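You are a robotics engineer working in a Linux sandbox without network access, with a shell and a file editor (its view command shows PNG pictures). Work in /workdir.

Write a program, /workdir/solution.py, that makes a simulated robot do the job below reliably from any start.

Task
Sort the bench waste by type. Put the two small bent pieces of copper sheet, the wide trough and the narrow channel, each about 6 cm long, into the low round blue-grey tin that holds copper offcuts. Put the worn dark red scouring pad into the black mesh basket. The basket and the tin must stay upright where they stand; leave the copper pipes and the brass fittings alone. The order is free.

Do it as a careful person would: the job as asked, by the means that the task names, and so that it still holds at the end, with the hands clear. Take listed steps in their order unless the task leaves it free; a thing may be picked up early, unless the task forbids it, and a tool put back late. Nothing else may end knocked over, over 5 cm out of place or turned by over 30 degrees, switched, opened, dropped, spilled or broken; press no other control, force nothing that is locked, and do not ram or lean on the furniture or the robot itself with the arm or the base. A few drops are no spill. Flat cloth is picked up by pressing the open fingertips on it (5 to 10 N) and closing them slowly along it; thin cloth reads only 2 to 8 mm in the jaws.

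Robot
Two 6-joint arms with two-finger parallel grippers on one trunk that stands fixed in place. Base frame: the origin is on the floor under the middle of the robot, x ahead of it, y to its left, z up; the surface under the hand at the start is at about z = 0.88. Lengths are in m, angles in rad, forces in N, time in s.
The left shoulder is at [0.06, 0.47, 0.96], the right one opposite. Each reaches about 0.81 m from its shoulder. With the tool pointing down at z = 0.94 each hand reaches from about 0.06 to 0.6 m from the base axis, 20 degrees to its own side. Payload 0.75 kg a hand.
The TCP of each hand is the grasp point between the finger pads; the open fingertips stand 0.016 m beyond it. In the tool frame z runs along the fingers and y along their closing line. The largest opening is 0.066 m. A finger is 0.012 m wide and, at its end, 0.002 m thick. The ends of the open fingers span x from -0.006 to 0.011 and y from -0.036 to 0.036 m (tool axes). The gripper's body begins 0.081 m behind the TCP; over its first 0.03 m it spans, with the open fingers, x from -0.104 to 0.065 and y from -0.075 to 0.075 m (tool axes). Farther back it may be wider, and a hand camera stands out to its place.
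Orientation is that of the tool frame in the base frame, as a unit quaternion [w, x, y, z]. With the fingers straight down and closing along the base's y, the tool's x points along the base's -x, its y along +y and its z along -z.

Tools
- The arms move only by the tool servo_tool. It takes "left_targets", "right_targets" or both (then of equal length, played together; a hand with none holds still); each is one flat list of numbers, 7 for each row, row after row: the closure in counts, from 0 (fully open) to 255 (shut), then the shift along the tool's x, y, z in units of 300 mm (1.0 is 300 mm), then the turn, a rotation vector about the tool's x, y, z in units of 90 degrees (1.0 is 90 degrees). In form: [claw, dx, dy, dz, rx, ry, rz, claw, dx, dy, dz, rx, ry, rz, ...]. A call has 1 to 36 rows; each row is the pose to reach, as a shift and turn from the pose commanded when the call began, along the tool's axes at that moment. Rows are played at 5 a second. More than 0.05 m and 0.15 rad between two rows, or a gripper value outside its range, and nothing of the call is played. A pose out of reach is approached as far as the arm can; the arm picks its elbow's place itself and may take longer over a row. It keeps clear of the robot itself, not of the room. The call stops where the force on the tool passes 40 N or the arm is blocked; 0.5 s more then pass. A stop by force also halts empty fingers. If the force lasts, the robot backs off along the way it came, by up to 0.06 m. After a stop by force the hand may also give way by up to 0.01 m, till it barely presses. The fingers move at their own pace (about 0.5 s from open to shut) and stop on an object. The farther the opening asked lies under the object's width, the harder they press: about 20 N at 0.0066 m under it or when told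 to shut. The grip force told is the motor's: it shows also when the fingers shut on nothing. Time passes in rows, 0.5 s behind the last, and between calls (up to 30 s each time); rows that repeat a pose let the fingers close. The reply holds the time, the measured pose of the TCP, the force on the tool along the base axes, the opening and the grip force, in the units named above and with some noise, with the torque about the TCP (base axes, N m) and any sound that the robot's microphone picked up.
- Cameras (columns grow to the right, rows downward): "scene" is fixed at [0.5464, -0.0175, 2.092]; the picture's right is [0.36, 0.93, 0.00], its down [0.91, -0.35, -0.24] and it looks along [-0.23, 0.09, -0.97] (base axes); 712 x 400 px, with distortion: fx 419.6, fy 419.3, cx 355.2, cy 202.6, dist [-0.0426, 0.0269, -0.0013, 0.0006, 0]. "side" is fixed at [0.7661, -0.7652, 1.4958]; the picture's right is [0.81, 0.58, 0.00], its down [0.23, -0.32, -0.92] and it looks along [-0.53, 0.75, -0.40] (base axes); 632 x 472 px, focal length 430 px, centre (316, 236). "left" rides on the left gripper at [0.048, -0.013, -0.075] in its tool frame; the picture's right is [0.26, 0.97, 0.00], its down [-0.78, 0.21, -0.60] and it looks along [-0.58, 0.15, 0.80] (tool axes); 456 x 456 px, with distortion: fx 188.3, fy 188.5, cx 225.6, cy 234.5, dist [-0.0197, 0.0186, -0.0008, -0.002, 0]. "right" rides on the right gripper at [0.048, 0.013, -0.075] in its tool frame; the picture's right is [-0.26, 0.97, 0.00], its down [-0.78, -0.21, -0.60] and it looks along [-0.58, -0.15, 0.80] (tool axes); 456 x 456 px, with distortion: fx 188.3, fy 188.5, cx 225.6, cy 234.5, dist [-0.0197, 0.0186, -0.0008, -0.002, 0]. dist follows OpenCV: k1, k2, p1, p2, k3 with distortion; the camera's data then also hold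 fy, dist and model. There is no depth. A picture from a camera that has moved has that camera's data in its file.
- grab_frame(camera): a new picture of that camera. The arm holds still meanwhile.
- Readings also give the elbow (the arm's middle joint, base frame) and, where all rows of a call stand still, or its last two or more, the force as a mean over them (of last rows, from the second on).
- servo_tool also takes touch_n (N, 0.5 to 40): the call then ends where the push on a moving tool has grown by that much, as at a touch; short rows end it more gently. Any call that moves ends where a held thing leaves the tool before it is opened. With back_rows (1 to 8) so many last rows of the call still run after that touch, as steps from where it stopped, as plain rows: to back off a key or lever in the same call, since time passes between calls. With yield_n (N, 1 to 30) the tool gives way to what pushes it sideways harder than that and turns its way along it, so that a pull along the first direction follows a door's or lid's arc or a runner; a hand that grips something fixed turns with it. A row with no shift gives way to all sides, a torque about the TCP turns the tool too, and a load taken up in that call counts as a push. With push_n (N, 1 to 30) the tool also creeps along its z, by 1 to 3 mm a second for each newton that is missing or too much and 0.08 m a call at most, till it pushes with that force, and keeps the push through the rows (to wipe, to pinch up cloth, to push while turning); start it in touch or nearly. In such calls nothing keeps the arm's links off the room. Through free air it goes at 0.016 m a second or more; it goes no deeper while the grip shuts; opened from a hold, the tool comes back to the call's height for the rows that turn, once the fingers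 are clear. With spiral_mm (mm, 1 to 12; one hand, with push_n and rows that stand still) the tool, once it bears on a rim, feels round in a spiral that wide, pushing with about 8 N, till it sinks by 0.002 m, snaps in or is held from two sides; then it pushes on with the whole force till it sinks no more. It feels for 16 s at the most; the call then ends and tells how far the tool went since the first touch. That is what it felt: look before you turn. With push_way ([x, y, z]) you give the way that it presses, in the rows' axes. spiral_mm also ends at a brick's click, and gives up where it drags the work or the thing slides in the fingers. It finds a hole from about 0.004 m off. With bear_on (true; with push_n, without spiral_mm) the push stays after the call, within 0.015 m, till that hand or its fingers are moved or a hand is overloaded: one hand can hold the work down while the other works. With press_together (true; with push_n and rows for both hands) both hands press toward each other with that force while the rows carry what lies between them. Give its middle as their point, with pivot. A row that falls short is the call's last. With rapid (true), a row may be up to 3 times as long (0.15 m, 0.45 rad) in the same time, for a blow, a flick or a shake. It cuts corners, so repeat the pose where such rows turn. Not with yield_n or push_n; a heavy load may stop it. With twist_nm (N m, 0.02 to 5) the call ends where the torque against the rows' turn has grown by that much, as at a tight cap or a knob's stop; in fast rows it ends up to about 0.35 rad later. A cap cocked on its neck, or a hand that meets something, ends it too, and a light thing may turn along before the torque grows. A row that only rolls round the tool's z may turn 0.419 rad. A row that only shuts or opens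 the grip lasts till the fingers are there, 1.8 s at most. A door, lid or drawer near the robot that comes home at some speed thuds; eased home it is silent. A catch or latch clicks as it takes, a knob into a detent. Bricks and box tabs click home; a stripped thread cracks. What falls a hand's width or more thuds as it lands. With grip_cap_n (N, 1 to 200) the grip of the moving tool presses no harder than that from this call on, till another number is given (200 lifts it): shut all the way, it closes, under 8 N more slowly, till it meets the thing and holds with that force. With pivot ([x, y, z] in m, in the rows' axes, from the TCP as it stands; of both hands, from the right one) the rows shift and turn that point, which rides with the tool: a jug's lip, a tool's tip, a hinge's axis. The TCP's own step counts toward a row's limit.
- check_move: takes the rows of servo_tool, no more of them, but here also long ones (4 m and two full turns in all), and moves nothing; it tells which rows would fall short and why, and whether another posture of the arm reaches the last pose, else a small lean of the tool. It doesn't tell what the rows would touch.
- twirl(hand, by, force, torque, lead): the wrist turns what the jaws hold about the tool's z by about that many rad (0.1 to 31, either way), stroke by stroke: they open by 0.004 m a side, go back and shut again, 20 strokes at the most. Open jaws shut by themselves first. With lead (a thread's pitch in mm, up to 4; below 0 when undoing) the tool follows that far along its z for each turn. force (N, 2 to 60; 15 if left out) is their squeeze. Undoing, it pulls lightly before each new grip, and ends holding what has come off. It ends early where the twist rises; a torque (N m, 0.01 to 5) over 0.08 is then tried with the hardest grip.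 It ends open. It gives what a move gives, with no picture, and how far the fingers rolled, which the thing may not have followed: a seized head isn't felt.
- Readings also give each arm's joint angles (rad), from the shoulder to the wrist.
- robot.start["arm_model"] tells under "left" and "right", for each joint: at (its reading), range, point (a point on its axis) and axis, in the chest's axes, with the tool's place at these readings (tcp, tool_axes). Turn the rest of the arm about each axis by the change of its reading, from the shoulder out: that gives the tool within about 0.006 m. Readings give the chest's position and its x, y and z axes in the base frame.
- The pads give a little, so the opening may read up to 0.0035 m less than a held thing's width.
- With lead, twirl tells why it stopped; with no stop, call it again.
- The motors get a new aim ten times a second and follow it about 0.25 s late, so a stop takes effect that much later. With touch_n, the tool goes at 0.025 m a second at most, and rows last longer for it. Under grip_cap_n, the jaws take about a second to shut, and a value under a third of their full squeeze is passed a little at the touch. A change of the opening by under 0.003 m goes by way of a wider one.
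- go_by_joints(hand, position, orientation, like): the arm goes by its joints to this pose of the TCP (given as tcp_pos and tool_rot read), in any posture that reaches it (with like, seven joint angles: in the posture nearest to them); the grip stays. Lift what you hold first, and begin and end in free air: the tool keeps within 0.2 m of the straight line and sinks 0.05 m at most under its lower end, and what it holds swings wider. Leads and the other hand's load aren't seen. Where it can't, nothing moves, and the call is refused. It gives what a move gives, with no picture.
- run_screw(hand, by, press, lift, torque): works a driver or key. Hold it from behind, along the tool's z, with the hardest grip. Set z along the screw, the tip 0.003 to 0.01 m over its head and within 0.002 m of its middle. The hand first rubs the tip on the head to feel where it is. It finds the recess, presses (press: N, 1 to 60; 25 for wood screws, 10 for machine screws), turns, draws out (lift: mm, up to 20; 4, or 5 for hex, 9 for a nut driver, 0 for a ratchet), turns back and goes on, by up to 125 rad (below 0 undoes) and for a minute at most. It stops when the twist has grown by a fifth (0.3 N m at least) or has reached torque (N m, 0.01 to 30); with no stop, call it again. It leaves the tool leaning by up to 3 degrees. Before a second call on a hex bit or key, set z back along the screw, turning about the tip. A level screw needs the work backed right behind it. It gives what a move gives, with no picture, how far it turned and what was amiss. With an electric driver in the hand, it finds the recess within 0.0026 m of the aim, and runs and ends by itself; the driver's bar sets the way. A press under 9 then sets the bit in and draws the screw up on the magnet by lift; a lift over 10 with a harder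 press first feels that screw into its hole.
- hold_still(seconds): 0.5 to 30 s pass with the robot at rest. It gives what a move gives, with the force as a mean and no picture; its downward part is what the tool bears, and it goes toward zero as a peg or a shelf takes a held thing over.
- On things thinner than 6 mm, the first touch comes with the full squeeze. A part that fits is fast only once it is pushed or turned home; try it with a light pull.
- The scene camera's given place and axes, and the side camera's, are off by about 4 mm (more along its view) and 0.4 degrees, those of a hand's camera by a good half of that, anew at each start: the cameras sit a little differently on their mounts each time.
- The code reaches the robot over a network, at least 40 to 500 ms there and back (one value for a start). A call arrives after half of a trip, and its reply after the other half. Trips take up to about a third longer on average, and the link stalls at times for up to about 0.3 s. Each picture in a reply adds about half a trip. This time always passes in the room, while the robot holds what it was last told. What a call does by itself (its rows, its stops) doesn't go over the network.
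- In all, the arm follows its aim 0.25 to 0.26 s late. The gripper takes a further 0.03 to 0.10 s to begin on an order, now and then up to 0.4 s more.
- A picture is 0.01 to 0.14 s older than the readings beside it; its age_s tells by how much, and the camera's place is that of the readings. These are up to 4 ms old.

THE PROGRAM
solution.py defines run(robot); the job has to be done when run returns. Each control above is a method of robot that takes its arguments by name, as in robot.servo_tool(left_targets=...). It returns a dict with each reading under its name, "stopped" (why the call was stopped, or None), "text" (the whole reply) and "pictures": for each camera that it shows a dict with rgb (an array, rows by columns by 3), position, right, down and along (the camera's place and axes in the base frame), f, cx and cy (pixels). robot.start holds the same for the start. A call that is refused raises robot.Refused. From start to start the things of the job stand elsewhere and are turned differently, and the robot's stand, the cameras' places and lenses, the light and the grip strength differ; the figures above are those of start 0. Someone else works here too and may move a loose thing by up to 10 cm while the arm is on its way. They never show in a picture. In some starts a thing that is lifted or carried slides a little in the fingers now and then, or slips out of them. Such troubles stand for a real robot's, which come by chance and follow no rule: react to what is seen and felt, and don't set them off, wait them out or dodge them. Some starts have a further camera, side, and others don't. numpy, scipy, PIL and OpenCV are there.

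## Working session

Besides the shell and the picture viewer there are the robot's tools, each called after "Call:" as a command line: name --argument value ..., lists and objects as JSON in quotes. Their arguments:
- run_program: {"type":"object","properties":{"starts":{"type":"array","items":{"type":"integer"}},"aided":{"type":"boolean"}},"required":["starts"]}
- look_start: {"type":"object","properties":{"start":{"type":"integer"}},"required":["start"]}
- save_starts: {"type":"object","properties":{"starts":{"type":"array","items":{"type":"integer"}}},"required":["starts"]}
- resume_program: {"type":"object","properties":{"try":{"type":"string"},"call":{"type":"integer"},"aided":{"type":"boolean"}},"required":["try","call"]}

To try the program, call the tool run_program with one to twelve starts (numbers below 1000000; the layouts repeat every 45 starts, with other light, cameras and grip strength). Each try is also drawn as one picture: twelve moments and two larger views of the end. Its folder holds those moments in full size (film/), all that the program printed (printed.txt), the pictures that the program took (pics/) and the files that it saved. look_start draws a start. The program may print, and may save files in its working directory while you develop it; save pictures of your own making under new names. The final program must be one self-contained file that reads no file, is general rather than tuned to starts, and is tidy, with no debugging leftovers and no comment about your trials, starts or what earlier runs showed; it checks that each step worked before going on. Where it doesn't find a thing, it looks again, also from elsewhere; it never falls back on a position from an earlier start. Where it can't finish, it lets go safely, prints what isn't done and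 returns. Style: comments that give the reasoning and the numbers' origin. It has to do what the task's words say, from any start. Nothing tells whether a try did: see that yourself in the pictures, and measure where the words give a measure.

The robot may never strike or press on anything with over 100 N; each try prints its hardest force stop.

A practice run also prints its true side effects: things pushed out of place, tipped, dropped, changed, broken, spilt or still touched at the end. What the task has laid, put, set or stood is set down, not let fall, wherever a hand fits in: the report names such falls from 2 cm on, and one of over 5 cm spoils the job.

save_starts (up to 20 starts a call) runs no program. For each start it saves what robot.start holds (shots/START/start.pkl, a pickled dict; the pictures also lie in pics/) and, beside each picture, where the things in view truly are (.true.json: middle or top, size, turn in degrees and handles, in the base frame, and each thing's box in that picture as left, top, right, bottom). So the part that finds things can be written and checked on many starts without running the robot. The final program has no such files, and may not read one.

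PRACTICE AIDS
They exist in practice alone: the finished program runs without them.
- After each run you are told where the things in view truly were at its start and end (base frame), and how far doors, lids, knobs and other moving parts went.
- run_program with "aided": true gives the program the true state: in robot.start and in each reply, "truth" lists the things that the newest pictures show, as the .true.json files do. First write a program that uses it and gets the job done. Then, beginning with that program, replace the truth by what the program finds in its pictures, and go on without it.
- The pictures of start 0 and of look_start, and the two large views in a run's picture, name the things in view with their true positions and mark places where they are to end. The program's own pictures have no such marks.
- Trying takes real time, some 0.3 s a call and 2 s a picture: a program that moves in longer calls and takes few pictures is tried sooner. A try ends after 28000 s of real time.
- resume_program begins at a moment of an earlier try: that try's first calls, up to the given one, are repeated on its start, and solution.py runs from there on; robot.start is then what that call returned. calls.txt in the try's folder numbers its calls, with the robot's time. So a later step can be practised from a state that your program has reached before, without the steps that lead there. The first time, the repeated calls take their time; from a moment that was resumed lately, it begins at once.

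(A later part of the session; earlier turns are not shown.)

```bash
cd /workdir; cat dev/src/f_arm.py dev/src/g_job.py dev/src/z_debug.py
```

```text
# ---------------------------------------------------------------------------------- moving

class Stopped(Setback):
    """The robot ended a move early."""


def subdivide(hand, knots, step):
    """Postures along the knots, within that step and 0.1 rad of each other at the tool."""
    path = []
    for before, q in zip(knots, knots[1:]):
        tcp, tool = tool_pose(hand, np.linspace(before, q, 9))
        angles = Rotation.from_matrix(np.swapaxes(tool[:-1], 1, 2) @ tool[1:]).magnitude()
        size = 8 * max(np.linalg.norm(np.diff(tcp, axis=0), axis=1).max() / step, angles.max() / 0.1)
        path += list(np.linspace(before, q, max(1, int(np.ceil(size))) + 1)[1:])
    return path


class Arm:
    """One arm, steered by its joints with their friction allowed for.

    A joint moves only once its aim leads it by enough to overcome its friction, so every move
    adds that lead in the joint's direction of travel.
    """

    def __init__(self, robot, hand):
        self.robot, self.hand = robot, hand
        self.opening = FULL_GAP
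        self.read(robot.start)
        self.aim = self.q.copy()

    def read(self, reply):
        # The third of the seven readings is a dummy; the left arm's are mirrored.
        mirror = -1 if self.hand == "left" else 1
        self.q = np.delete(reply[f"{self.hand}_joint angles"], 2) * [mirror, 1, 1, mirror, 1, mirror]
        self.tool = Rotation.from_quat(np.roll(reply[f"{self.hand}_tool_rot"], -1)).as_matrix()
        self.tip = np.array(reply[f"{self.hand}_tcp_pos"]) + self.tool @ TIP
        self.gap = reply[f"{self.hand}_finger_gap"]

    def look(self):
        return self.robot.grab_frame(camera=self.hand)["pictures"][self.hand]

    def leads(self, q):
        """The measured leads for turning down and up; the shoulder's grows with its load."""
        load = np.array([apart(point, SHOULDERS[self.hand]) for point in links(self.hand, q)[:3]])
        return (-np.array([0.003, 0.002 + load @ [0.049, 0.048, 0.02], 0.013, 0.004, 0.011, 0.005]),
                np.array([0.003, 0.002, 0.010, 0.004, 0.004, 0.005]))

    def send(self, aims, openings, **options):
        """One servo call through these aims of the joints and openings of the jaws."""
        origin, axes = tool_pose(self.hand, self.aim)
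        tcp, tool = tool_pose(self.hand, np.array(aims))
        rows = np.column_stack([np.rint(255 * (1 - np.clip(openings, 0, FULL_GAP) / FULL_GAP)),
                                (tcp - origin) @ axes / 0.3,
                                Rotation.from_matrix(axes.T @ tool).as_rotvec() / (np.pi / 2)])
        try:
            reply = self.robot.servo_tool(**{f"{self.hand}_targets": rows.ravel().tolist()}, **options)
        except self.robot.Refused as refusal:
            raise Stopped(f"move refused: {refusal}")
        self.read(reply)
        self.aim, self.opening = np.array(aims[-1]), openings[-1]
        if reply["stopped"] or "out of reach" in reply["text"]:
            self.aim = self.q.copy()  # the robot now holds the place it has got to
            raise Stopped(reply["stopped"] or "out of reach")

    def follow(self, knots, step=0.035, opening=None, press=False):
        """Moves through the postures; with press the fingertips bear lightly downward meanwhile."""
        opening = self.opening if opening is None else opening
        start = before = self.q
        lead, aims = self.aim - self.q, [self.aim]
        for q in subdivide(self.hand, [self.q, *knots], step):
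            down, up = self.leads(q)
            # The lead swings over within the first 0.006 rad of a joint's travel.
            lead = lead + (np.where(q > before, up, down) - lead) * (1 - np.exp(-abs(q - before) / 0.006))
            aims.append(q + lead)
            before = q
        aims = subdivide(self.hand, aims, 0.042)
        for first in range(0, len(aims), 24):  # 24 rows of 0.1 rad stay short of half a turn
            way = tool_pose(self.hand, self.aim)[1].T @ -UP
            part = aims[first:first + 24]
            self.send(part, [opening] * len(part),
                      **({"push_n": 2, "push_way": way.tolist()} if press else {}))
        # Rows are relative, so the aim is reckoned from the readings and no error piles up.
        self.aim = self.q + np.where(abs(self.q - start) > 0.015, lead,
                                     np.clip(self.aim - self.q, down, up))

    def go(self, knots, **how):
        """follow, for free air: a joint's friction alone can stop a move, so it is taken up again."""
        for _ in range(3):
            start = self.q
            try:
                return self.follow(knots, **how)
            except Stopped as stop:
                if "force" not in str(stop):
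                    raise
            while len(knots) > 1 and effort(self.q, knots[1]) < effort(knots[0], knots[1]):
                knots = knots[1:]
        self.follow(knots, **how)

    def lift(self, height):
        self.go([raised(self.hand, self.q, height)], step=0.02)

    def land(self, lowest):
        """Dips by 4 mm at a time till the fingertips stall or are down to that height.

        The force reading is too full of friction to tell a light touch.
        """
        for count in range(int(np.ceil((self.tip[2] - lowest) / 0.004)) + 2):
            height, aim = self.tip[2], self.aim
            if height < lowest + 0.002:
                return
            self.send([raised(self.hand, aim, -0.004)], [self.opening])
            if height - self.tip[2] < 0.0012 and count > 0:
                return self.send([aim], [self.opening])  # takes the pressure off again

    def jaws(self, opening, rows=1):
        """Opens or shuts in so many steps. Shutting on a thing that shifts can stop the call."""
        for _ in range(3):
            try:
                openings = [*np.linspace(self.gap, opening, rows + 1)[1:], opening]
                return self.send([self.aim] * len(openings), openings)
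            except Stopped:
                rows = 1
        raise Setback("the jaws do not move")


# --------------------------------------------------------------------------------- the job

SURE, LIKELY = 0.62, 0.4  # the things score 0.7 to 0.9 in the clear, pipes and tools under 0.55
HOVER, LOW_HOVER = 0.085, 0.035


class Job:
    def __init__(self, robot):
        self.robot = robot
        self.arms = {hand: Arm(robot, hand) for hand in SHOULDERS}
        self.room = None
        self.pieces_in_tin = 0
        self.pad_in_basket = False
        self.ruled_out = []  # places where a closer look found nothing of the job

    def picture(self, camera):
        return self.robot.grab_frame(camera=camera)["pictures"][camera]

    def travel(self, arm, goal, opening=None, pad=False):
        gap = max(arm.gap, opening or 0)
        arm.go(plan_route(self.room, arm.hand, arm.q, goal, gap, pad),
               step=0.025 if pad else 0.035, opening=opening)

    def park(self, arm):
        if effort(arm.q, parked(arm.hand)) > 0.1:
            if arm.tip[2] < BENCH + 0.06:
                arm.lift(BENCH + HOVER - arm.tip[2])
            self.travel(arm, parked(arm.hand), opening=0.03)

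    def pictures(self):
        """The overhead picture, then others for as long as something is missing."""
        yield self.picture("scene")
        if "side" in self.robot.start["pictures"]:
            yield self.picture("side")
        for hand, arm in self.arms.items():
            for outward in (-0.4, -0.9):  # parked, the hands are above everything
                arm.go([parked(hand, outward)])
                picture = arm.look()
                arm.go([parked(hand)])
                yield picture

    def survey(self):
        """Finds basket and tin, and the things that still lie on the bench."""
        room = None
        for picture in self.pictures():
            room = room or Room(picture)
            if room.basket is None:
                basket, score = find_basket(picture)
                room.basket = basket if score > 0.3 else None
            if room.tin is None:
                view = whole_bench(picture, TIN_TOP)
                tin, score = find_tin(view, view.foreign)
                room.tin = tin if score > 0.55 else None
            if room.basket is not None and room.tin is not None and self.spot(room, picture):
                break
        if room.basket is None or room.tin is None:
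            raise Setback("the basket or the tin cannot be found")
        self.room = room

    def spot(self, room, picture):
        """Adds the things in this picture to the room; tells whether all are accounted for."""
        view = whole_bench(picture, BENCH + 0.006)
        in_basket = apart(view.points, room.basket) < BASKET_FOOT
        self.pad_in_basket |= (view.red * in_basket).sum() * view.step ** 2 > 0.0015
        allowed = (view.seen & ~in_basket & (apart(view.points, room.tin) > TIN_RADIUS + 0.005)
                   & (room.at(room.inland, view.points) > 0)
                   & np.any([apart(view.points, shoulder) < 0.78 for shoulder in SHOULDERS.values()], 0))
        for place in self.ruled_out:
            allowed &= apart(view.points, place) > 0.03
        complete = True
        for names, found, missing in ((["pad"], view.pads(allowed), 1 - self.pad_in_basket),
                                      (PIECES, view.pieces(allowed, view.foreign), 2 - self.pieces_in_tin)):
            known = [thing for thing in room.things if thing.name in names]
            for thing in found:
                new = all(apart(thing.centre, other.centre) > 0.06 for other in room.things
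                          if other.name in names and picture is not room.picture)
                if new and len(known) < len(names) and thing.score > (LIKELY if len(known) < missing else SURE):
                    known.append(thing)
                    room.things.append(thing)
            complete &= len(known) >= missing
        return complete

    def sight(self, picture, thing):
        """The thing as the hand's camera has it, which is what counts for the fingers."""
        view = View(picture, thing.centre + SIZES[thing.name][2] / 2 * UP, 0.16, 0.0015)
        allowed = ((apart(view.points, thing.centre) < 0.12) & view.seen
                   & (apart(view.points, self.room.tin) > TIN_RADIUS))
        found = view.pads(allowed) if thing.name == "pad" else view.pieces(allowed, view.copper)
        found = [match for match in found if match.score > (0.4 if thing.name == "pad" else 0.55)]
        if not found:
            if thing.score < SURE:
                self.ruled_out.append(thing.centre)
            raise Setback(f"no {thing.name} where it was seen")
        return min(found, key=lambda match: apart(match.centre, thing.centre))

    def come_down(self, thing, touch, replan):
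        """Closes in on a thing by sight, planning anew at each look, and lands the fingertips."""
        arm, height, surveyed = self.arms[touch.hand], HOVER, thing.centre
        by_corner = thing.name == "pad" and touch.way is None
        for _ in range(6):
            self.travel(arm, raised(arm.hand, touch.q, height), opening=max(touch.gap, 0.045))
            picture = arm.look()
            seen = thing if by_corner and height < HOVER else self.sight(picture, thing)
            if by_corner:
                seen = near_corner(picture, seen, arm.tip)
            error = seen.centre - thing.centre
            if apart(seen.centre, surveyed) < 0.028:  # any farther, and it has been moved
                self.room.correct(np.clip(seen.centre - surveyed, -0.015, 0.015))
            thing, earlier, touch = seen, touch, replan(seen, touch.q)
            if touch.cost > 1.5:
                raise Setback(f"the {thing.name} lies out of reach")
            settled = effort(touch.q, earlier.q) < 0.2 and np.linalg.norm(error) < 0.028
            if settled and (height < HOVER or (thing.name == "pad" and touch.way is not None)):
                break
            height = LOW_HOVER if settled else HOVER
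        else:
            raise Setback(f"the {thing.name} cannot be made out")
        # The bench is known to 5 mm and the arm arrives within 7 mm; the rest is felt.
        surface = tool_pose(arm.hand, touch.q)
        surface = (surface[0] + surface[1] @ TIP)[2]
        arm.go([raised(arm.hand, touch.q, 0.028), raised(arm.hand, touch.q, 0.013)],
               step=0.012, opening=touch.gap)
        arm.land(surface - 0.012)
        return arm, thing, touch

    def slide(self, thing, touch):
        arm, thing, touch = self.come_down(
            thing, touch, lambda seen, near: plan_slide(self.room, seen, [touch.hand], near))
        arm.follow(list(touch.way[1:] + arm.q - touch.q), step=0.006, press=True)
        arm.lift(HOVER)

    def holds(self, arm, name, plane):
        """plane: the axes that were level at the grip, in tool axes."""
        if name == "pad":  # its corner reads 3 mm; empty jaws read 0
            return arm.gap > 0.0012
        # The trough is often pinched by its thin flange alone, so the camera has to tell.
        return arm.gap > 0.004 or piece_in_hand(arm.look(), name, arm.tip, arm.tool @ plane)[0] > 0.2

    def carry(self, thing, touch):
        arm, thing, touch = self.come_down(
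            thing, touch, lambda seen, near: plan_grip(self.room, seen, near))
        pad = thing.name == "pad"
        descent = plan_descent(self.room, arm.hand) if pad else None
        plane = arm.tool.T @ turn(2, np.arctan2(arm.tool[1, 1], arm.tool[0, 1]) - np.pi / 2)
        try:
            arm.jaws(0.0, rows=6 if pad else 4)
            arm.lift(0.11 if pad else HOVER)
            if not self.holds(arm, thing.name, plane):
                raise Setback(f"the grip missed the {thing.name}")
            if pad:
                self.put_in_basket(arm, descent)
            else:
                self.put_in_tin(arm, thing.name, plane)
        except Setback:
            if arm.opening == 0 and self.holds(arm, thing.name, plane):  # lay it back, not drop it
                self.travel(arm, raised(arm.hand, touch.q, HOVER), pad=pad)
                arm.go([raised(arm.hand, touch.q, 0.008)], step=0.015)
                arm.jaws(touch.gap, rows=2)
            raise

    def put_in_tin(self, arm, name, plane):
        """Upright the fingers fit into the tin; it is the piece that is centred, not the hand."""
        room, hand = self.room, arm.hand
        tools = tool_axes(bearing(hand, room.tin) + np.radians(np.arange(-150, 151, 30)), 0.0)
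        tin = room.tin
        for _ in range(3):
            # 0.015 m past the middle, the fingers hide less of the rim from the camera.
            q = posture(hand, tin + (TIN_TOP - BENCH + 0.045) * UP - 0.015 * tools[..., 0], tools)
            cost = room.strain(hand, q, 0.02) + 0.1 * np.nan_to_num(effort(q, arm.q))
            if cost.min() > 1.5:
                raise Setback("the tin is out of reach")
            tool = tools[np.argmin(cost)]
            self.travel(arm, q[np.argmin(cost)])
            picture = arm.look()
            view = View(picture, tin + (TIN_TOP - BENCH) * UP, 0.15, 0.0015)
            view.foreign *= 1 - 0.5 * view.dark
            seen, score = find_tin(view, view.foreign * view.seen * (1 - np.maximum(view.dark, view.copper)))
            if score < 0.4:
                raise Setback("no tin where it was seen")
            error, tin = apart(seen, tin), seen
            if error < 0.02:
                break
        score, middle = piece_in_hand(picture, name, arm.tip, arm.tool @ plane)
        if score < 0.15 and arm.gap < 0.004:
            raise Setback(f"the {name} has slipped out")
        offset = tool @ arm.tool.T @ (middle - arm.tip)
        hang = max(0, SIZES[name][0] / 2 * abs((tool @ plane)[2, 0]) - offset[2] + 0.002)
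        goal = np.append((tin - 0.8 * offset)[:2], OFFCUT_TOP + 0.005 + hang)
        # From 0.015 m above that it feels its way, since the other piece may lie there.
        way = posture(hand, goal + np.array([[0.045], [0.03], [0.015]]) * UP, tool)
        arm.go(list(way), step=0.012)
        arm.land(goal[2])
        arm.jaws(arm.gap + 0.012, rows=2)
        arm.go([posture(hand, arm.tip + height * UP, arm.tool) for height in (0.02, 0.04, 0.07)], step=0.015)
        self.pieces_in_tin += 1

    def put_in_basket(self, arm, descent):
        self.travel(arm, descent[0], pad=True)
        try:
            if arm.gap < 0.0012:
                raise Setback("the pad has slipped out")
            arm.go(list(descent[1:]), step=0.02)
            arm.jaws(0.025, rows=2)
        finally:
            here = np.argmin(effort(descent, arm.q))
            arm.go(list(descent[here::-1]), step=0.03)

    def advance(self):
        """Moves the first thing that can be moved; tells whether there was one."""
        for thing in self.room.things:
            self.room.focus(thing)
            grip = plan_grip(self.room, thing)
            if grip.cost > 0.3:
                slide = plan_slide(self.room, thing, list(SHOULDERS))
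                if slide.cost < min(grip.cost, 1.3):
                    self.slide(thing, slide)
                    return True
            if grip.cost < 1.3:
                self.carry(thing, grip)
                return True
        return False

    def work(self):
        # The open fingers may start astride the basket's rim, so they first go straight up.
        for arm in self.arms.values():
            arm.go([posture(arm.hand, arm.tip + 0.045 * UP, arm.tool), parked(arm.hand)])
        for _ in range(16):
            self.survey()
            try:
                if not self.advance():
                    return
            except Setback as setback:
                print(f"Trying again: {setback}.")
            for arm in self.arms.values():
                self.park(arm)
        self.survey()

    def report(self):
        left = [thing.name for thing in self.room.things] if self.room else []
        pieces = max(2 - self.pieces_in_tin, sum(name in PIECES for name in left))
        undone = ["the scouring pad is not in the basket"] * (not self.pad_in_basket)
        undone += [f"{pieces} of the copper pieces not in the tin"] * (pieces > 0)
        print("Not done: " + "; ".join(undone) + "." if undone else "All sorted.")


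def run(robot):
    job = Job(robot)
    try:
        job.work()
    except Setback as setback:
        print(f"Giving up: {setback}.")
    job.report()


# ---- DEV ONLY
import time as _time, builtins as _b, functools as _ft, traceback as _tb
_log = open('log.txt', 'w')
_T = {'t': 0, 'n': 0, 'truth': {}}
def _say(*a): _b.print('%5.1f' % _T['t'], *a, file=_log, flush=True)
def print(*a): _say('PRINT', *a); _b.print(*a)
np.set_printoptions(precision=3, suppress=True, linewidth=200)
def _short(x):
    if isinstance(x, Thing): return '%s(%.4f %.4f a%.0f s%.2f)' % (x.name, x.centre[0], x.centre[1], np.degrees(x.angle), x.score)
    if isinstance(x, Touch):
        if x.q is None or np.isnan(x.q).any(): return 'Touch(none)'
        e, w, t, f, R = links(x.hand, x.q)
        return 'Touch(%s c%.2f tilt%.0f hd%.0f d%.3f gap%.3f q%s%s)' % (x.hand, x.cost, np.degrees(np.arccos(-R[2, 2])), np.degrees(np.arctan2(R[1,1],R[0,1]))-90, np.linalg.norm(w - SHOULDERS[x.hand]), x.gap, x.q.round(2), '' if x.way is None else ' by %s' % (tool_pose(x.hand, x.way[-1])[0] - t)[:2])
    if isinstance(x, (list, tuple)): return '[' + ', '.join(_short(i) for i in x) + ']'
    if isinstance(x, np.ndarray): return str(x.round(4)) if x.size <= 6 else 'arr%s' % (x.shape,)
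    if isinstance(x, (float, np.floating)): return '%.3f' % x
    return str(x)[:40]
def _wrap(f, name):
    @_ft.wraps(f)
    def g(*a, **k):
        t = _time.process_time(); r = f(*a, **k); t = _time.process_time() - t
        _say('  ' + name, _short(r), '%.1fs' % t if t > 1 else ''); return r
    return g
for _n in ['find_basket', 'find_tin', 'near_corner', 'piece_in_hand', 'plan_grip', 'plan_slide', 'plan_descent']:
    globals()[_n] = _wrap(globals()[_n], _n)
View.pads = _wrap(View.pads, 'pads'); View.pieces = _wrap(View.pieces, 'pieces')
_pr = plan_route
def plan_route(*a):
    r = _pr(*a)
    if len(r) > 1: _say('  route', _short(r))
    return r
def _enter(cls, n):
    f = getattr(cls, n)
    def g(*a, **k): _say('==', n, *[_short(x) for x in a[1:] if isinstance(x, (Thing, Touch))]); return f(*a, **k)
    setattr(cls, n, g)
for _n in ['survey', 'slide', 'carry', 'put_in_tin', 'put_in_basket']: _enter(Job, _n)
_follow = Arm.follow
def _f(s, knots, **k):
    _T['quiet'] = True
    try: _follow(s, knots, **k)
    finally:
        _T['quiet'] = False
        p, R = tool_pose(s.hand, np.array(knots[-1])); o = _T['o']
        _say(s.hand[0], 'go', s.tip, 'err', ((s.tip - p - R @ TIP) * 1000).round(), 'dq', ((s.q - knots[-1]) * 1000).round(), 'F', np.round(o[s.hand + '_ft_force']), 'g', s.gap, 'press' if k.get('press') else '')
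Arm.follow = _f
_land = Arm.land
def _l(s, low):
    _T['quiet'] = True; _T['zs'] = [round(s.tip[2] * 1000, 1)]
    try: _land(s, low)
    finally: _T['quiet'] = False; _say(s.hand[0], 'land', s.tip, 'low %.3f' % low, *_T['zs'], 'F', np.round(_T['o'][s.hand + '_ft_force']))
Arm.land = _l
class _Spy:
    def __init__(s, r): s.r = r; s.start = r.start; s.Refused = r.Refused
    def grab_frame(s, camera):
        o = s.r.grab_frame(camera=camera); _T['n'] += 1
        tr = ['%s %s' % (t['name'].split()[-1], t['centre']) for t in o.get('truth', []) if t['name'].split()[-1] in ('trough', 'channel', 'pad', 'tin', 'basket')]
        _say('  pic', camera, 'call', _T['n'], *tr); return o
    def servo_tool(s, **k):
        try: o = s.r.servo_tool(**k)
        except s.Refused as e: _say('REFUSED', e); raise
        _T['t'] = o['time_s']; _T['o'] = o; _T['n'] += 1; h = 'left' if 'left_targets' in k else 'right'
        tip = np.array(o[h + '_tcp_pos']) + Rotation.from_quat(np.roll(o[h + '_tool_rot'], -1)).as_matrix() @ TIP
        _T.setdefault('zs', []).append(round(tip[2] * 1000, 1))
        if not _T.get('quiet'): _say(h[0], 'jaws', tip, 'F', np.round(o[h + '_ft_force']), 'g', o[h + '_finger_gap'], o[h + '_grip_force'])
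        if o['stopped']: _say('STOP call', _T['n'], o['stopped'])
        for l in o['text'].split('\n'):
            if 'reach' in l or 'sound' in l or 'hear' in l: _say('TEXT', l[:200])
        return o
_run = run
def run(robot):
    t = _time.time()
    try: _run(_Spy(robot))
    except Exception: _say(_tb.format_exc()); raise
    _say('real %.0f cpu %.0f' % (_time.time() - t, _time.process_time()))
```

View /workdir/runs/016_start3/film.png

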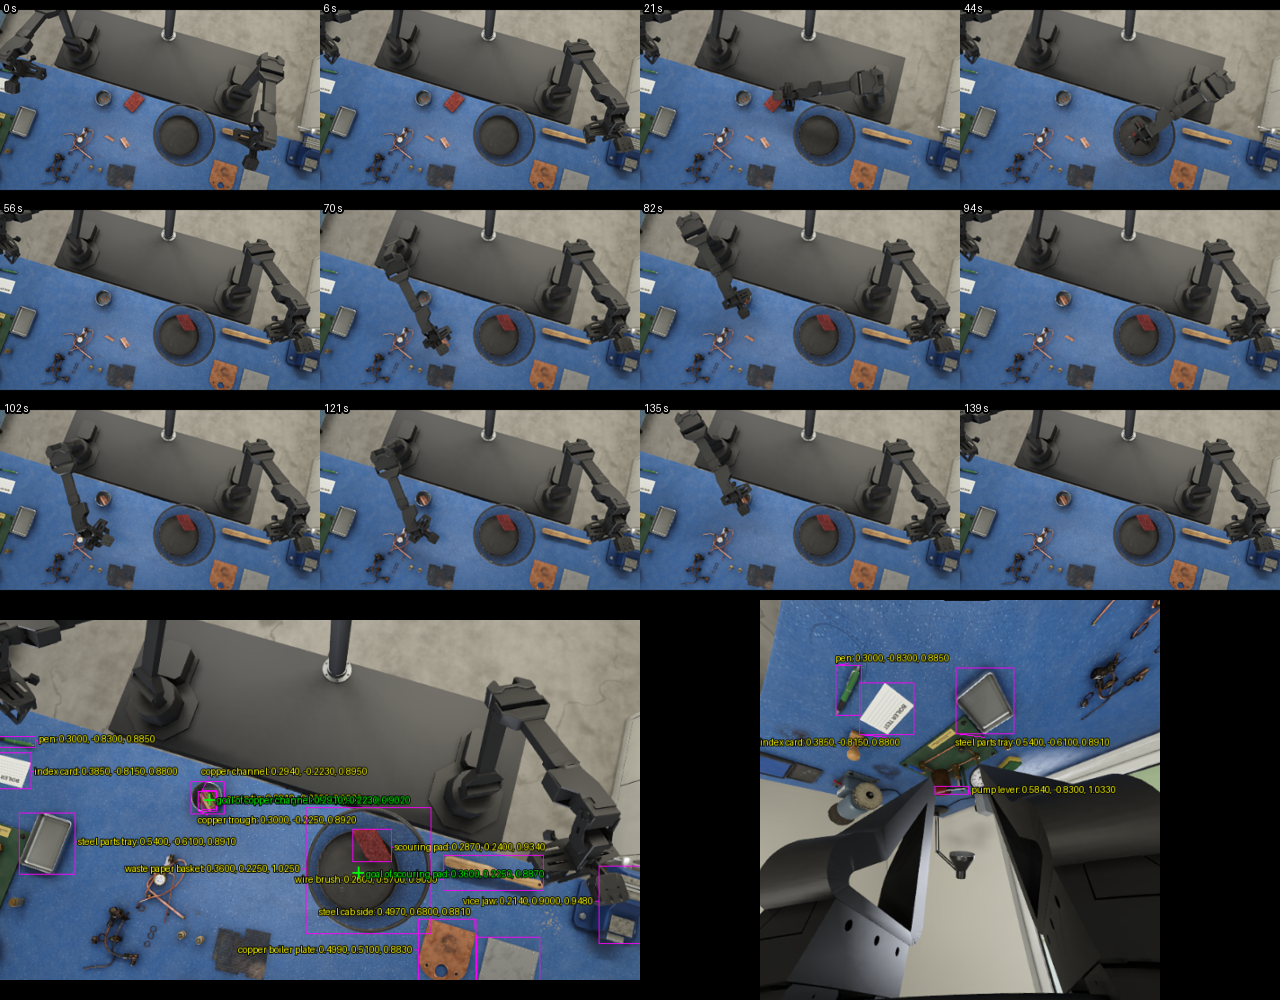

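Call:
run_program --starts '[0,1,2,4,5,6]' --aided true

```text
start 0: the program ran to its end; ended at 240 s after 120 calls; force stops 0; side effects: none; picture: runs/017_start0/film.png
truly, at the start (base frame, m): copper trough middle [0.504, -0.043, 0.884], turned 49.0 degrees; scrap tin middle [0.371, -0.274, 0.903], turned 46.0 degrees; copper channel middle [0.572, -0.168, 0.884], turned 166.0 degrees; scouring pad middle [0.332, -0.093, 0.886]; waste paper basket middle [0.42, 0.159, 1.025], turned -6.0 degrees; wire brush middle [0.26, 0.52, 0.9], turned -88.0 degrees; copper boiler plate middle [0.499, 0.46, 0.883], turned -90.0 degrees; pipe offcut middle [0.383, -0.285, 0.887], turned 46.0 degrees; pipe offcut middle [0.371, -0.273, 0.887], turned 46.0 degrees; pipe offcut middle [0.359, -0.262, 0.887], turned 46.0 degrees; union nut on the gauge pipe middle [0.483, -0.306, 0.886], turned -89.0 degrees; steel cab side middle [0.497, 0.63, 0.881], turned -90.0 degrees; pressure gauge middle [0.552, -0.317, 0.89], turned -89.0 degrees; bent copper pipe middle [0.56, -0.383, 0.887], turned -90.0 degrees; thick copper pipe middle [0.544, -0.295, 0.887], turned -90.0 degrees; timer dial middle [0.621, 0.486, 0.918], turned to 0.0 degrees (shut 0.0, open 120.0)
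truly, at the end (base frame, m): copper trough middle [0.372, -0.279, 0.897], turned 3.0 degrees; scrap tin middle [0.374, -0.272, 0.903], turned 46.0 degrees; copper channel middle [0.375, -0.261, 0.893], turned 166.0 degrees; scouring pad middle [0.392, 0.202, 0.89]; waste paper basket middle [0.42, 0.159, 1.025], turned -6.0 degrees; wire brush middle [0.26, 0.52, 0.9], turned -88.0 degrees; vice jaw middle [0.214, 0.85, 0.948], slid to 0.0 (shut 0.0, open 0.08); steel cab side middle [0.497, 0.63, 0.881], turned -90.0 degrees; copper boiler plate middle [0.499, 0.46, 0.883], turned -90.0 degrees; vice screw bar middle [0.135, 0.85, 0.926], turned to 0.0 degrees (shut 0.0, open 200.0)
truly, parts that move: timer dial turns from 0 (shut) to 120 (open) degrees: 0 at the start, 0 to 0 on the way, 0 at the end; vice jaw slides from 0 (shut) to 80 (open) mm: 0 at the start, 0 to 0 on the way, 0 at the end; vice screw bar turns from 0 (shut) to 200 (open) degrees: 0 at the start, 0 to 0 on the way, 0 at the end; valve adjuster turns from -180 (shut) to 180 (open) degrees: 0 at the start, 0 to 0 on the way, -0 at the end; valve adjuster turns from -180 (shut) to 180 (open) degrees: 0 at the start, 0 to 0 on the way, 0 at the end; valve adjuster turns from -180 (shut) to 180 (open) degrees: -0 at the start, -0 to -0 on the way, -0 at the end
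Trying again: the grip missed the channel.
Trying again: stopped in row 4 (right hand): the held thing left the tool; the commanded pose is now the measured one.
All sorted.

start 1: the program ran to its end; ended at 148 s after 68 calls; force stops 0; side effects: none; picture: runs/017_start1/film.png
truly, at the start (base frame, m): copper trough middle [0.605, -0.065, 0.884], turned -87.0 degrees; scrap tin middle [0.373, -0.335, 0.903], turned -120.0 degrees; copper channel middle [0.532, -0.061, 0.884], turned 103.0 degrees; scouring pad middle [0.293, -0.137, 0.886]; waste paper basket middle [0.418, 0.136, 1.025], turned 89.0 degrees; wire brush middle [0.31, 0.57, 0.9], turned -88.0 degrees; pipe offcut middle [0.373, -0.336, 0.887], turned -120.0 degrees; pipe offcut middle [0.388, -0.344, 0.887], turned -120.0 degrees; pipe offcut middle [0.359, -0.327, 0.887], turned -120.0 degrees; copper boiler plate middle [0.549, 0.51, 0.883], turned -90.0 degrees; union nut on the bent pipe middle [0.575, -0.314, 0.885], turned -90.0 degrees; union nut on the gauge pipe middle [0.533, -0.256, 0.886], turned -89.0 degrees; steel parts tray middle [0.59, -0.61, 0.891], turned 0.0 degrees; steel cab side middle [0.547, 0.68, 0.881], turned -90.0 degrees; pressure gauge middle [0.602, -0.267, 0.89], turned -89.0 degrees; bent copper pipe middle [0.61, -0.333, 0.887], turned -90.0 degrees
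truly, at the end (base frame, m): copper trough middle [0.372, -0.339, 0.893], turned -41.0 degrees; scrap tin middle [0.373, -0.335, 0.903], turned -120.0 degrees; copper channel middle [0.383, -0.333, 0.898], turned 43.0 degrees; scouring pad middle [0.387, 0.166, 0.89]; waste paper basket middle [0.418, 0.136, 1.025], turned 89.0 degrees; wire brush middle [0.31, 0.57, 0.9], turned -88.0 degrees; pipe offcut middle [0.359, -0.326, 0.887], turned -117.0 degrees; vice jaw middle [0.264, 0.9, 0.948], slid to 0.0 (shut 0.0, open 0.08); pen middle [0.35, -0.83, 0.885], turned -85.0 degrees
truly, parts that move: vice jaw slides from 0 (shut) to 80 (open) mm: 0 at the start, 0 to 0 on the way, 0 at the end; valve adjuster turns from -180 (shut) to 180 (open) degrees: 0 at the start, 0 to 0 on the way, -0 at the end; valve adjuster turns from -180 (shut) to 180 (open) degrees: 0 at the start, 0 to 0 on the way, 0 at the end; valve adjuster turns from -180 (shut) to 180 (open) degrees: -0 at the start, -0 to -0 on the way, -0 at the end
Trying again: the trough has slipped out.
Not done: 1 of the copper pieces not in the tin.

start 2: the program ran to its end; ended at 649 s after 254 calls; force stops 0; side effects: none; picture: runs/017_start2/film.png
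truly, at the start (base frame, m): copper trough middle [0.511, 0.039, 0.884], turned 105.0 degrees; scrap tin middle [0.401, -0.325, 0.903], turned -15.0 degrees; copper channel middle [0.514, -0.04, 0.884], turned -61.0 degrees; scouring pad middle [0.296, -0.036, 0.886]; waste paper basket middle [0.427, 0.235, 1.025], turned -94.0 degrees; wire brush middle [0.26, 0.57, 0.9], turned -88.0 degrees; pipe offcut middle [0.397, -0.341, 0.887], turned -15.0 degrees; pipe offcut middle [0.402, -0.325, 0.887], turned -15.0 degrees; pipe offcut middle [0.406, -0.308, 0.887], turned -15.0 degrees; copper boiler plate middle [0.499, 0.51, 0.883], turned -90.0 degrees; union nut on the bent pipe middle [0.525, -0.314, 0.885], turned -90.0 degrees; steel parts tray middle [0.54, -0.61, 0.891], turned 0.0 degrees; steel cab side middle [0.497, 0.68, 0.881], turned -90.0 degrees; timer dial middle [0.621, 0.536, 0.918], turned to 0.0 degrees (shut 0.0, open 120.0); bent copper pipe middle [0.56, -0.333, 0.887], turned -90.0 degrees; pressure gauge middle [0.552, -0.267, 0.89], turned -89.0 degrees
truly, at the end (base frame, m): copper trough middle [0.403, -0.332, 0.889], turned 119.0 degrees; scrap tin middle [0.401, -0.325, 0.903], turned -15.0 degrees; copper channel middle [0.52, -0.036, 0.884], turned -63.0 degrees; scouring pad middle [0.42, 0.211, 0.89]; waste paper basket middle [0.427, 0.235, 1.025], turned -94.0 degrees; wire brush middle [0.26, 0.57, 0.9], turned -88.0 degrees; copper boiler plate middle [0.499, 0.51, 0.883], turned -90.0 degrees; steel cab side middle [0.497, 0.68, 0.881], turned -90.0 degrees; pen middle [0.3, -0.83, 0.885], turned -85.0 degrees; pipe offcut middle [0.397, -0.351, 0.887], turned -9.0 degrees; vice jaw middle [0.214, 0.9, 0.948],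 slid to 0.0 (shut 0.0, open 0.08); steel parts tray middle [0.54, -0.61, 0.891], turned 0.0 degrees; index card middle [0.385, -0.815, 0.88], turned -87.0 degrees; pump lever middle [0.584, -0.83, 1.033], turned to -0.0 degrees (shut 0.0, open 30.0)
truly, parts that move: timer dial turns from 0 (shut) to 120 (open) degrees: 0 at the start, 0 to 0 on the way, 0 at the end; vice jaw slides from 0 (shut) to 80 (open) mm: 0 at the start, 0 to 0 on the way, 0 at the end; valve adjuster turns from -180 (shut) to 180 (open) degrees: 0 at the start, 0 to 0 on the way, 0 at the end; bath lid turns from 0 (shut) to 105 (open) degrees: -0 at the start, -0 to -0 on the way, -0 at the end; valve adjuster turns from -180 (shut) to 180 (open) degrees: 0 at the start, 0 to 0 on the way, 0 at the end; valve adjuster turns from -180 (shut) to 180 (open) degrees: -0 at the start, -0 to -0 on the way, -0 at the end; valve spindle slides from 0 (shut) to 2 (open) mm: -0 at the start, -0 to -0 on the way, -0 at the end; pump lever turns from 0 (shut) to 30 (open) degrees: -0 at the start, -0 to -0 on the way, -0 at the end
Not done: 1 of the copper pieces not in the tin.

start 4: the program ran to its end; ended at 275 s after 131 calls; force stops 0; side effects: shield on the floor; shield was dropped, not set down; picture: runs/017_start4/film.png
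truly, at the start (base frame, m): copper trough middle [0.551, 0.095, 0.884], turned 80.0 degrees; scrap tin middle [0.369, -0.144, 0.903], turned -1.0 degrees; copper channel middle [0.528, 0.009, 0.884], turned 171.0 degrees; scouring pad middle [0.338, 0.047, 0.886]; waste paper basket middle [0.438, 0.295, 1.025], turned -102.0 degrees; wire brush middle [0.31, 0.67, 0.9], turned -88.0 degrees; pen middle [0.35, -0.73, 0.885], turned -85.0 degrees; index card middle [0.435, -0.715, 0.88], turned -87.0 degrees; copper boiler plate middle [0.549, 0.61, 0.883], turned -90.0 degrees; steel parts tray middle [0.59, -0.51, 0.891], turned 0.0 degrees; pipe offcut middle [0.369, -0.16, 0.887], turned -1.0 degrees; pipe offcut middle [0.369, -0.143, 0.887], turned -1.0 degrees; pump lever middle [0.634, -0.73, 1.033], turned to -0.0 degrees (shut 0.0, open 30.0); pipe offcut middle [0.37, -0.126, 0.887], turned -1.0 degrees
truly, at the end (base frame, m): copper trough middle [0.371, -0.151, 0.894], turned 81.0 degrees; scrap tin middle [0.369, -0.144, 0.903], turned 0.0 degrees; copper channel middle [0.205, -0.147, 0.004], turned 69.0 degrees; scouring pad middle [0.476, 0.257, 0.89]; waste paper basket middle [0.438, 0.295, 1.025], turned -102.0 degrees; wire brush middle [0.31, 0.67, 0.9], turned -88.0 degrees; pen middle [0.35, -0.73, 0.885], turned -85.0 degrees; index card middle [0.435, -0.715, 0.88], turned -87.0 degrees; pump lever middle [0.634, -0.73, 1.033], turned to -0.0 degrees (shut 0.0, open 30.0)
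truly, parts that move: pump lever turns from 0 (shut) to 30 (open) degrees: -0 at the start, -0 to -0 on the way, -0 at the end; valve adjuster turns from -180 (shut) to 180 (open) degrees: 0 at the start, 0 to 0 on the way, 0 at the end; valve adjuster turns from -180 (shut) to 180 (open) degrees: -0 at the start, -0 to -0 on the way, -0 at the end; valve adjuster turns from -180 (shut) to 180 (open) degrees: 0 at the start, 0 to 0 on the way, -0 at the end; valve lever turns from 0 (shut) to 60 (open) degrees: -0 at the start, -0 to -0 on the way, -0 at the end
Trying again: the pad has slipped out.
Trying again: stopped in row 3 (right hand): the held thing left the tool; the commanded pose is now the measured one.
Trying again: no channel where it was seen.
All sorted.

start 5: the program ran to its end; ended at 329 s after 175 calls; force stops 0; side effects: none; picture: runs/017_start5/film.png
truly, at the start (base frame, m): copper trough middle [0.584, -0.094, 0.884], turned 175.0 degrees; scrap tin middle [0.365, -0.333, 0.903], turned 24.0 degrees; copper channel middle [0.52, -0.12, 0.884], turned -90.0 degrees; scouring pad middle [0.31, -0.044, 0.886]; waste paper basket middle [0.378, 0.243, 1.025], turned -169.0 degrees; wire brush middle [0.31, 0.57, 0.9], turned -88.0 degrees; pipe offcut middle [0.372, -0.348, 0.887], turned 24.0 degrees; pipe offcut middle [0.365, -0.332, 0.887], turned 24.0 degrees; pipe offcut middle [0.358, -0.317, 0.887], turned 24.0 degrees; copper boiler plate middle [0.549, 0.51, 0.883], turned -90.0 degrees; union nut on the bent pipe middle [0.575, -0.314, 0.885], turned -90.0 degrees; steel parts tray middle [0.59, -0.61, 0.891], turned 0.0 degrees; steel cab side middle [0.547, 0.68, 0.881], turned -90.0 degrees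; pressure gauge middle [0.602, -0.267, 0.89], turned -89.0 degrees; bent copper pipe middle [0.61, -0.333, 0.887], turned -90.0 degrees; timer dial middle [0.671, 0.536, 0.918], turned to 0.0 degrees (shut 0.0, open 120.0)
truly, at the end (base frame, m): copper trough middle [0.371, -0.332, 0.895], turned 169.0 degrees; scrap tin middle [0.365, -0.333, 0.903], turned 24.0 degrees; copper channel middle [0.358, -0.337, 0.888], turned -157.0 degrees; scouring pad middle [0.323, 0.283, 0.93]; waste paper basket middle [0.378, 0.243, 1.025], turned -169.0 degrees; wire brush middle [0.31, 0.57, 0.9], turned -88.0 degrees; vice jaw middle [0.264, 0.9, 0.948], slid to 0.0 (shut 0.0, open 0.08); pen middle [0.35, -0.83, 0.885], turned -85.0 degrees; pipe offcut middle [0.365, -0.332, 0.887], turned 24.0 degrees; pipe offcut middle [0.358, -0.317, 0.887], turned 24.0 degrees; copper boiler plate middle [0.549, 0.51, 0.883], turned -90.0 degrees
truly, parts that move: timer dial turns from 0 (shut) to 120 (open) degrees: 0 at the start, 0 to 0 on the way, 0 at the end; vice jaw slides from 0 (shut) to 80 (open) mm: 0 at the start, 0 to 0 on the way, 0 at the end; valve adjuster turns from -180 (shut) to 180 (open) degrees: 0 at the start, 0 to 0 on the way, -0 at the end; valve adjuster turns from -180 (shut) to 180 (open) degrees: 0 at the start, 0 to 0 on the way, 0 at the end; valve adjuster turns from -180 (shut) to 180 (open) degrees: -0 at the start, -0 to -0 on the way, -0 at the end; valve spindle slides from 0 (shut) to 2 (open) mm: -0 at the start, -0 to -0 on the way, -0 at the end
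Trying again: stopped in row 4 (right hand): the held thing left the tool; the commanded pose is now the measured one.
Trying again: stopped in row 4 (right hand): the held thing left the tool; the commanded pose is now the measured one.
Trying again: stopped in row 4 (right hand): the held thing left the tool; the commanded pose is now the measured one.
Trying again: stopped in row 4 (right hand): the held thing left the tool; the commanded pose is now the measured one.
Trying again: stopped in row 3 (right hand): the held thing left the tool; the commanded pose is now the measured one.
Trying again: stopped in row 4 (right hand): the held thing left the tool; the commanded pose is now the measured one.
All sorted.

start 6: the program ran to its end; ended at 302 s after 139 calls; force stops 0; side effects: none; picture: runs/017_start6/film.png
truly, at the start (base frame, m): copper trough middle [0.494, -0.111, 0.884], turned -108.0 degrees; scrap tin middle [0.274, -0.427, 0.903], turned -67.0 degrees; copper channel middle [0.552, -0.231, 0.884], turned 126.0 degrees; scouring pad middle [0.275, -0.164, 0.886]; waste paper basket middle [0.448, 0.175, 1.025], turned -96.0 degrees; wire brush middle [0.26, 0.47, 0.9], turned -88.0 degrees; pipe offcut middle [0.29, -0.421, 0.887], turned -67.0 degrees; pipe offcut middle [0.275, -0.427, 0.887], turned -67.0 degrees; pipe offcut middle [0.259, -0.434, 0.887], turned -67.0 degrees; copper boiler plate middle [0.499, 0.41, 0.883], turned -90.0 degrees; steel cab side middle [0.497, 0.58, 0.881], turned -90.0 degrees; union nut on the bent pipe middle [0.525, -0.414, 0.885], turned -90.0 degrees; pressure gauge middle [0.552, -0.367, 0.89], turned -89.0 degrees; thick copper pipe middle [0.544, -0.345, 0.887],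 turned -90.0 degrees; bent copper pipe middle [0.56, -0.433, 0.887], turned -90.0 degrees; thin copper pipe middle [0.57, -0.351, 0.882], turned -90.0 degrees
truly, at the end (base frame, m): copper trough middle [0.288, -0.42, 0.914], turned -23.0 degrees; scrap tin middle [0.276, -0.426, 0.903], turned -65.0 degrees; copper channel middle [0.274, -0.423, 0.893], turned 176.0 degrees; scouring pad middle [0.365, 0.234, 0.89]; waste paper basket middle [0.357, 0.187, 1.025], turned -96.0 degrees; wire brush middle [0.26, 0.47, 0.9], turned -88.0 degrees; vice jaw middle [0.214, 0.8, 0.948], slid to 0.0 (shut 0.0, open 0.08); pipe offcut middle [0.292, -0.419, 0.887], turned -65.0 degrees; steel cab side middle [0.497, 0.58, 0.881], turned -90.0 degrees; copper boiler plate middle [0.499, 0.41, 0.883], turned -90.0 degrees
truly, parts that move: vice jaw slides from 0 (shut) to 80 (open) mm: 0 at the start, 0 to 0 on the way, 0 at the end; bath lid turns from 0 (shut) to 105 (open) degrees: -0 at the start, -0 to -0 on the way, -0 at the end; timer dial turns from 0 (shut) to 120 (open) degrees: 0 at the start, 0 to 0 on the way, 0 at the end; start button slides from 0 (shut) to 3 (open) mm: -0 at the start, -0 to -0 on the way, -0 at the end; valve adjuster turns from -180 (shut) to 180 (open) degrees: -0 at the start, -0 to -0 on the way, -0 at the end; valve adjuster turns from -180 (shut) to 180 (open) degrees: 0 at the start, 0 to 0 on the way, 0 at the end; valve adjuster turns from -180 (shut) to 180 (open) degrees: -0 at the start, -0 to -0 on the way, -0 at the end
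Trying again: the grip missed the pad.
Trying again: stopped in row 3 (right hand): the held thing left the tool; the commanded pose is now the measured one.
Trying again: stopped in row 4 (right hand): the held thing left the tool; the commanded pose is now the measured one.
Trying again: stopped in row 1 (right hand): the held thing left the tool; the commanded pose is now the measured one.
All sorted.
```

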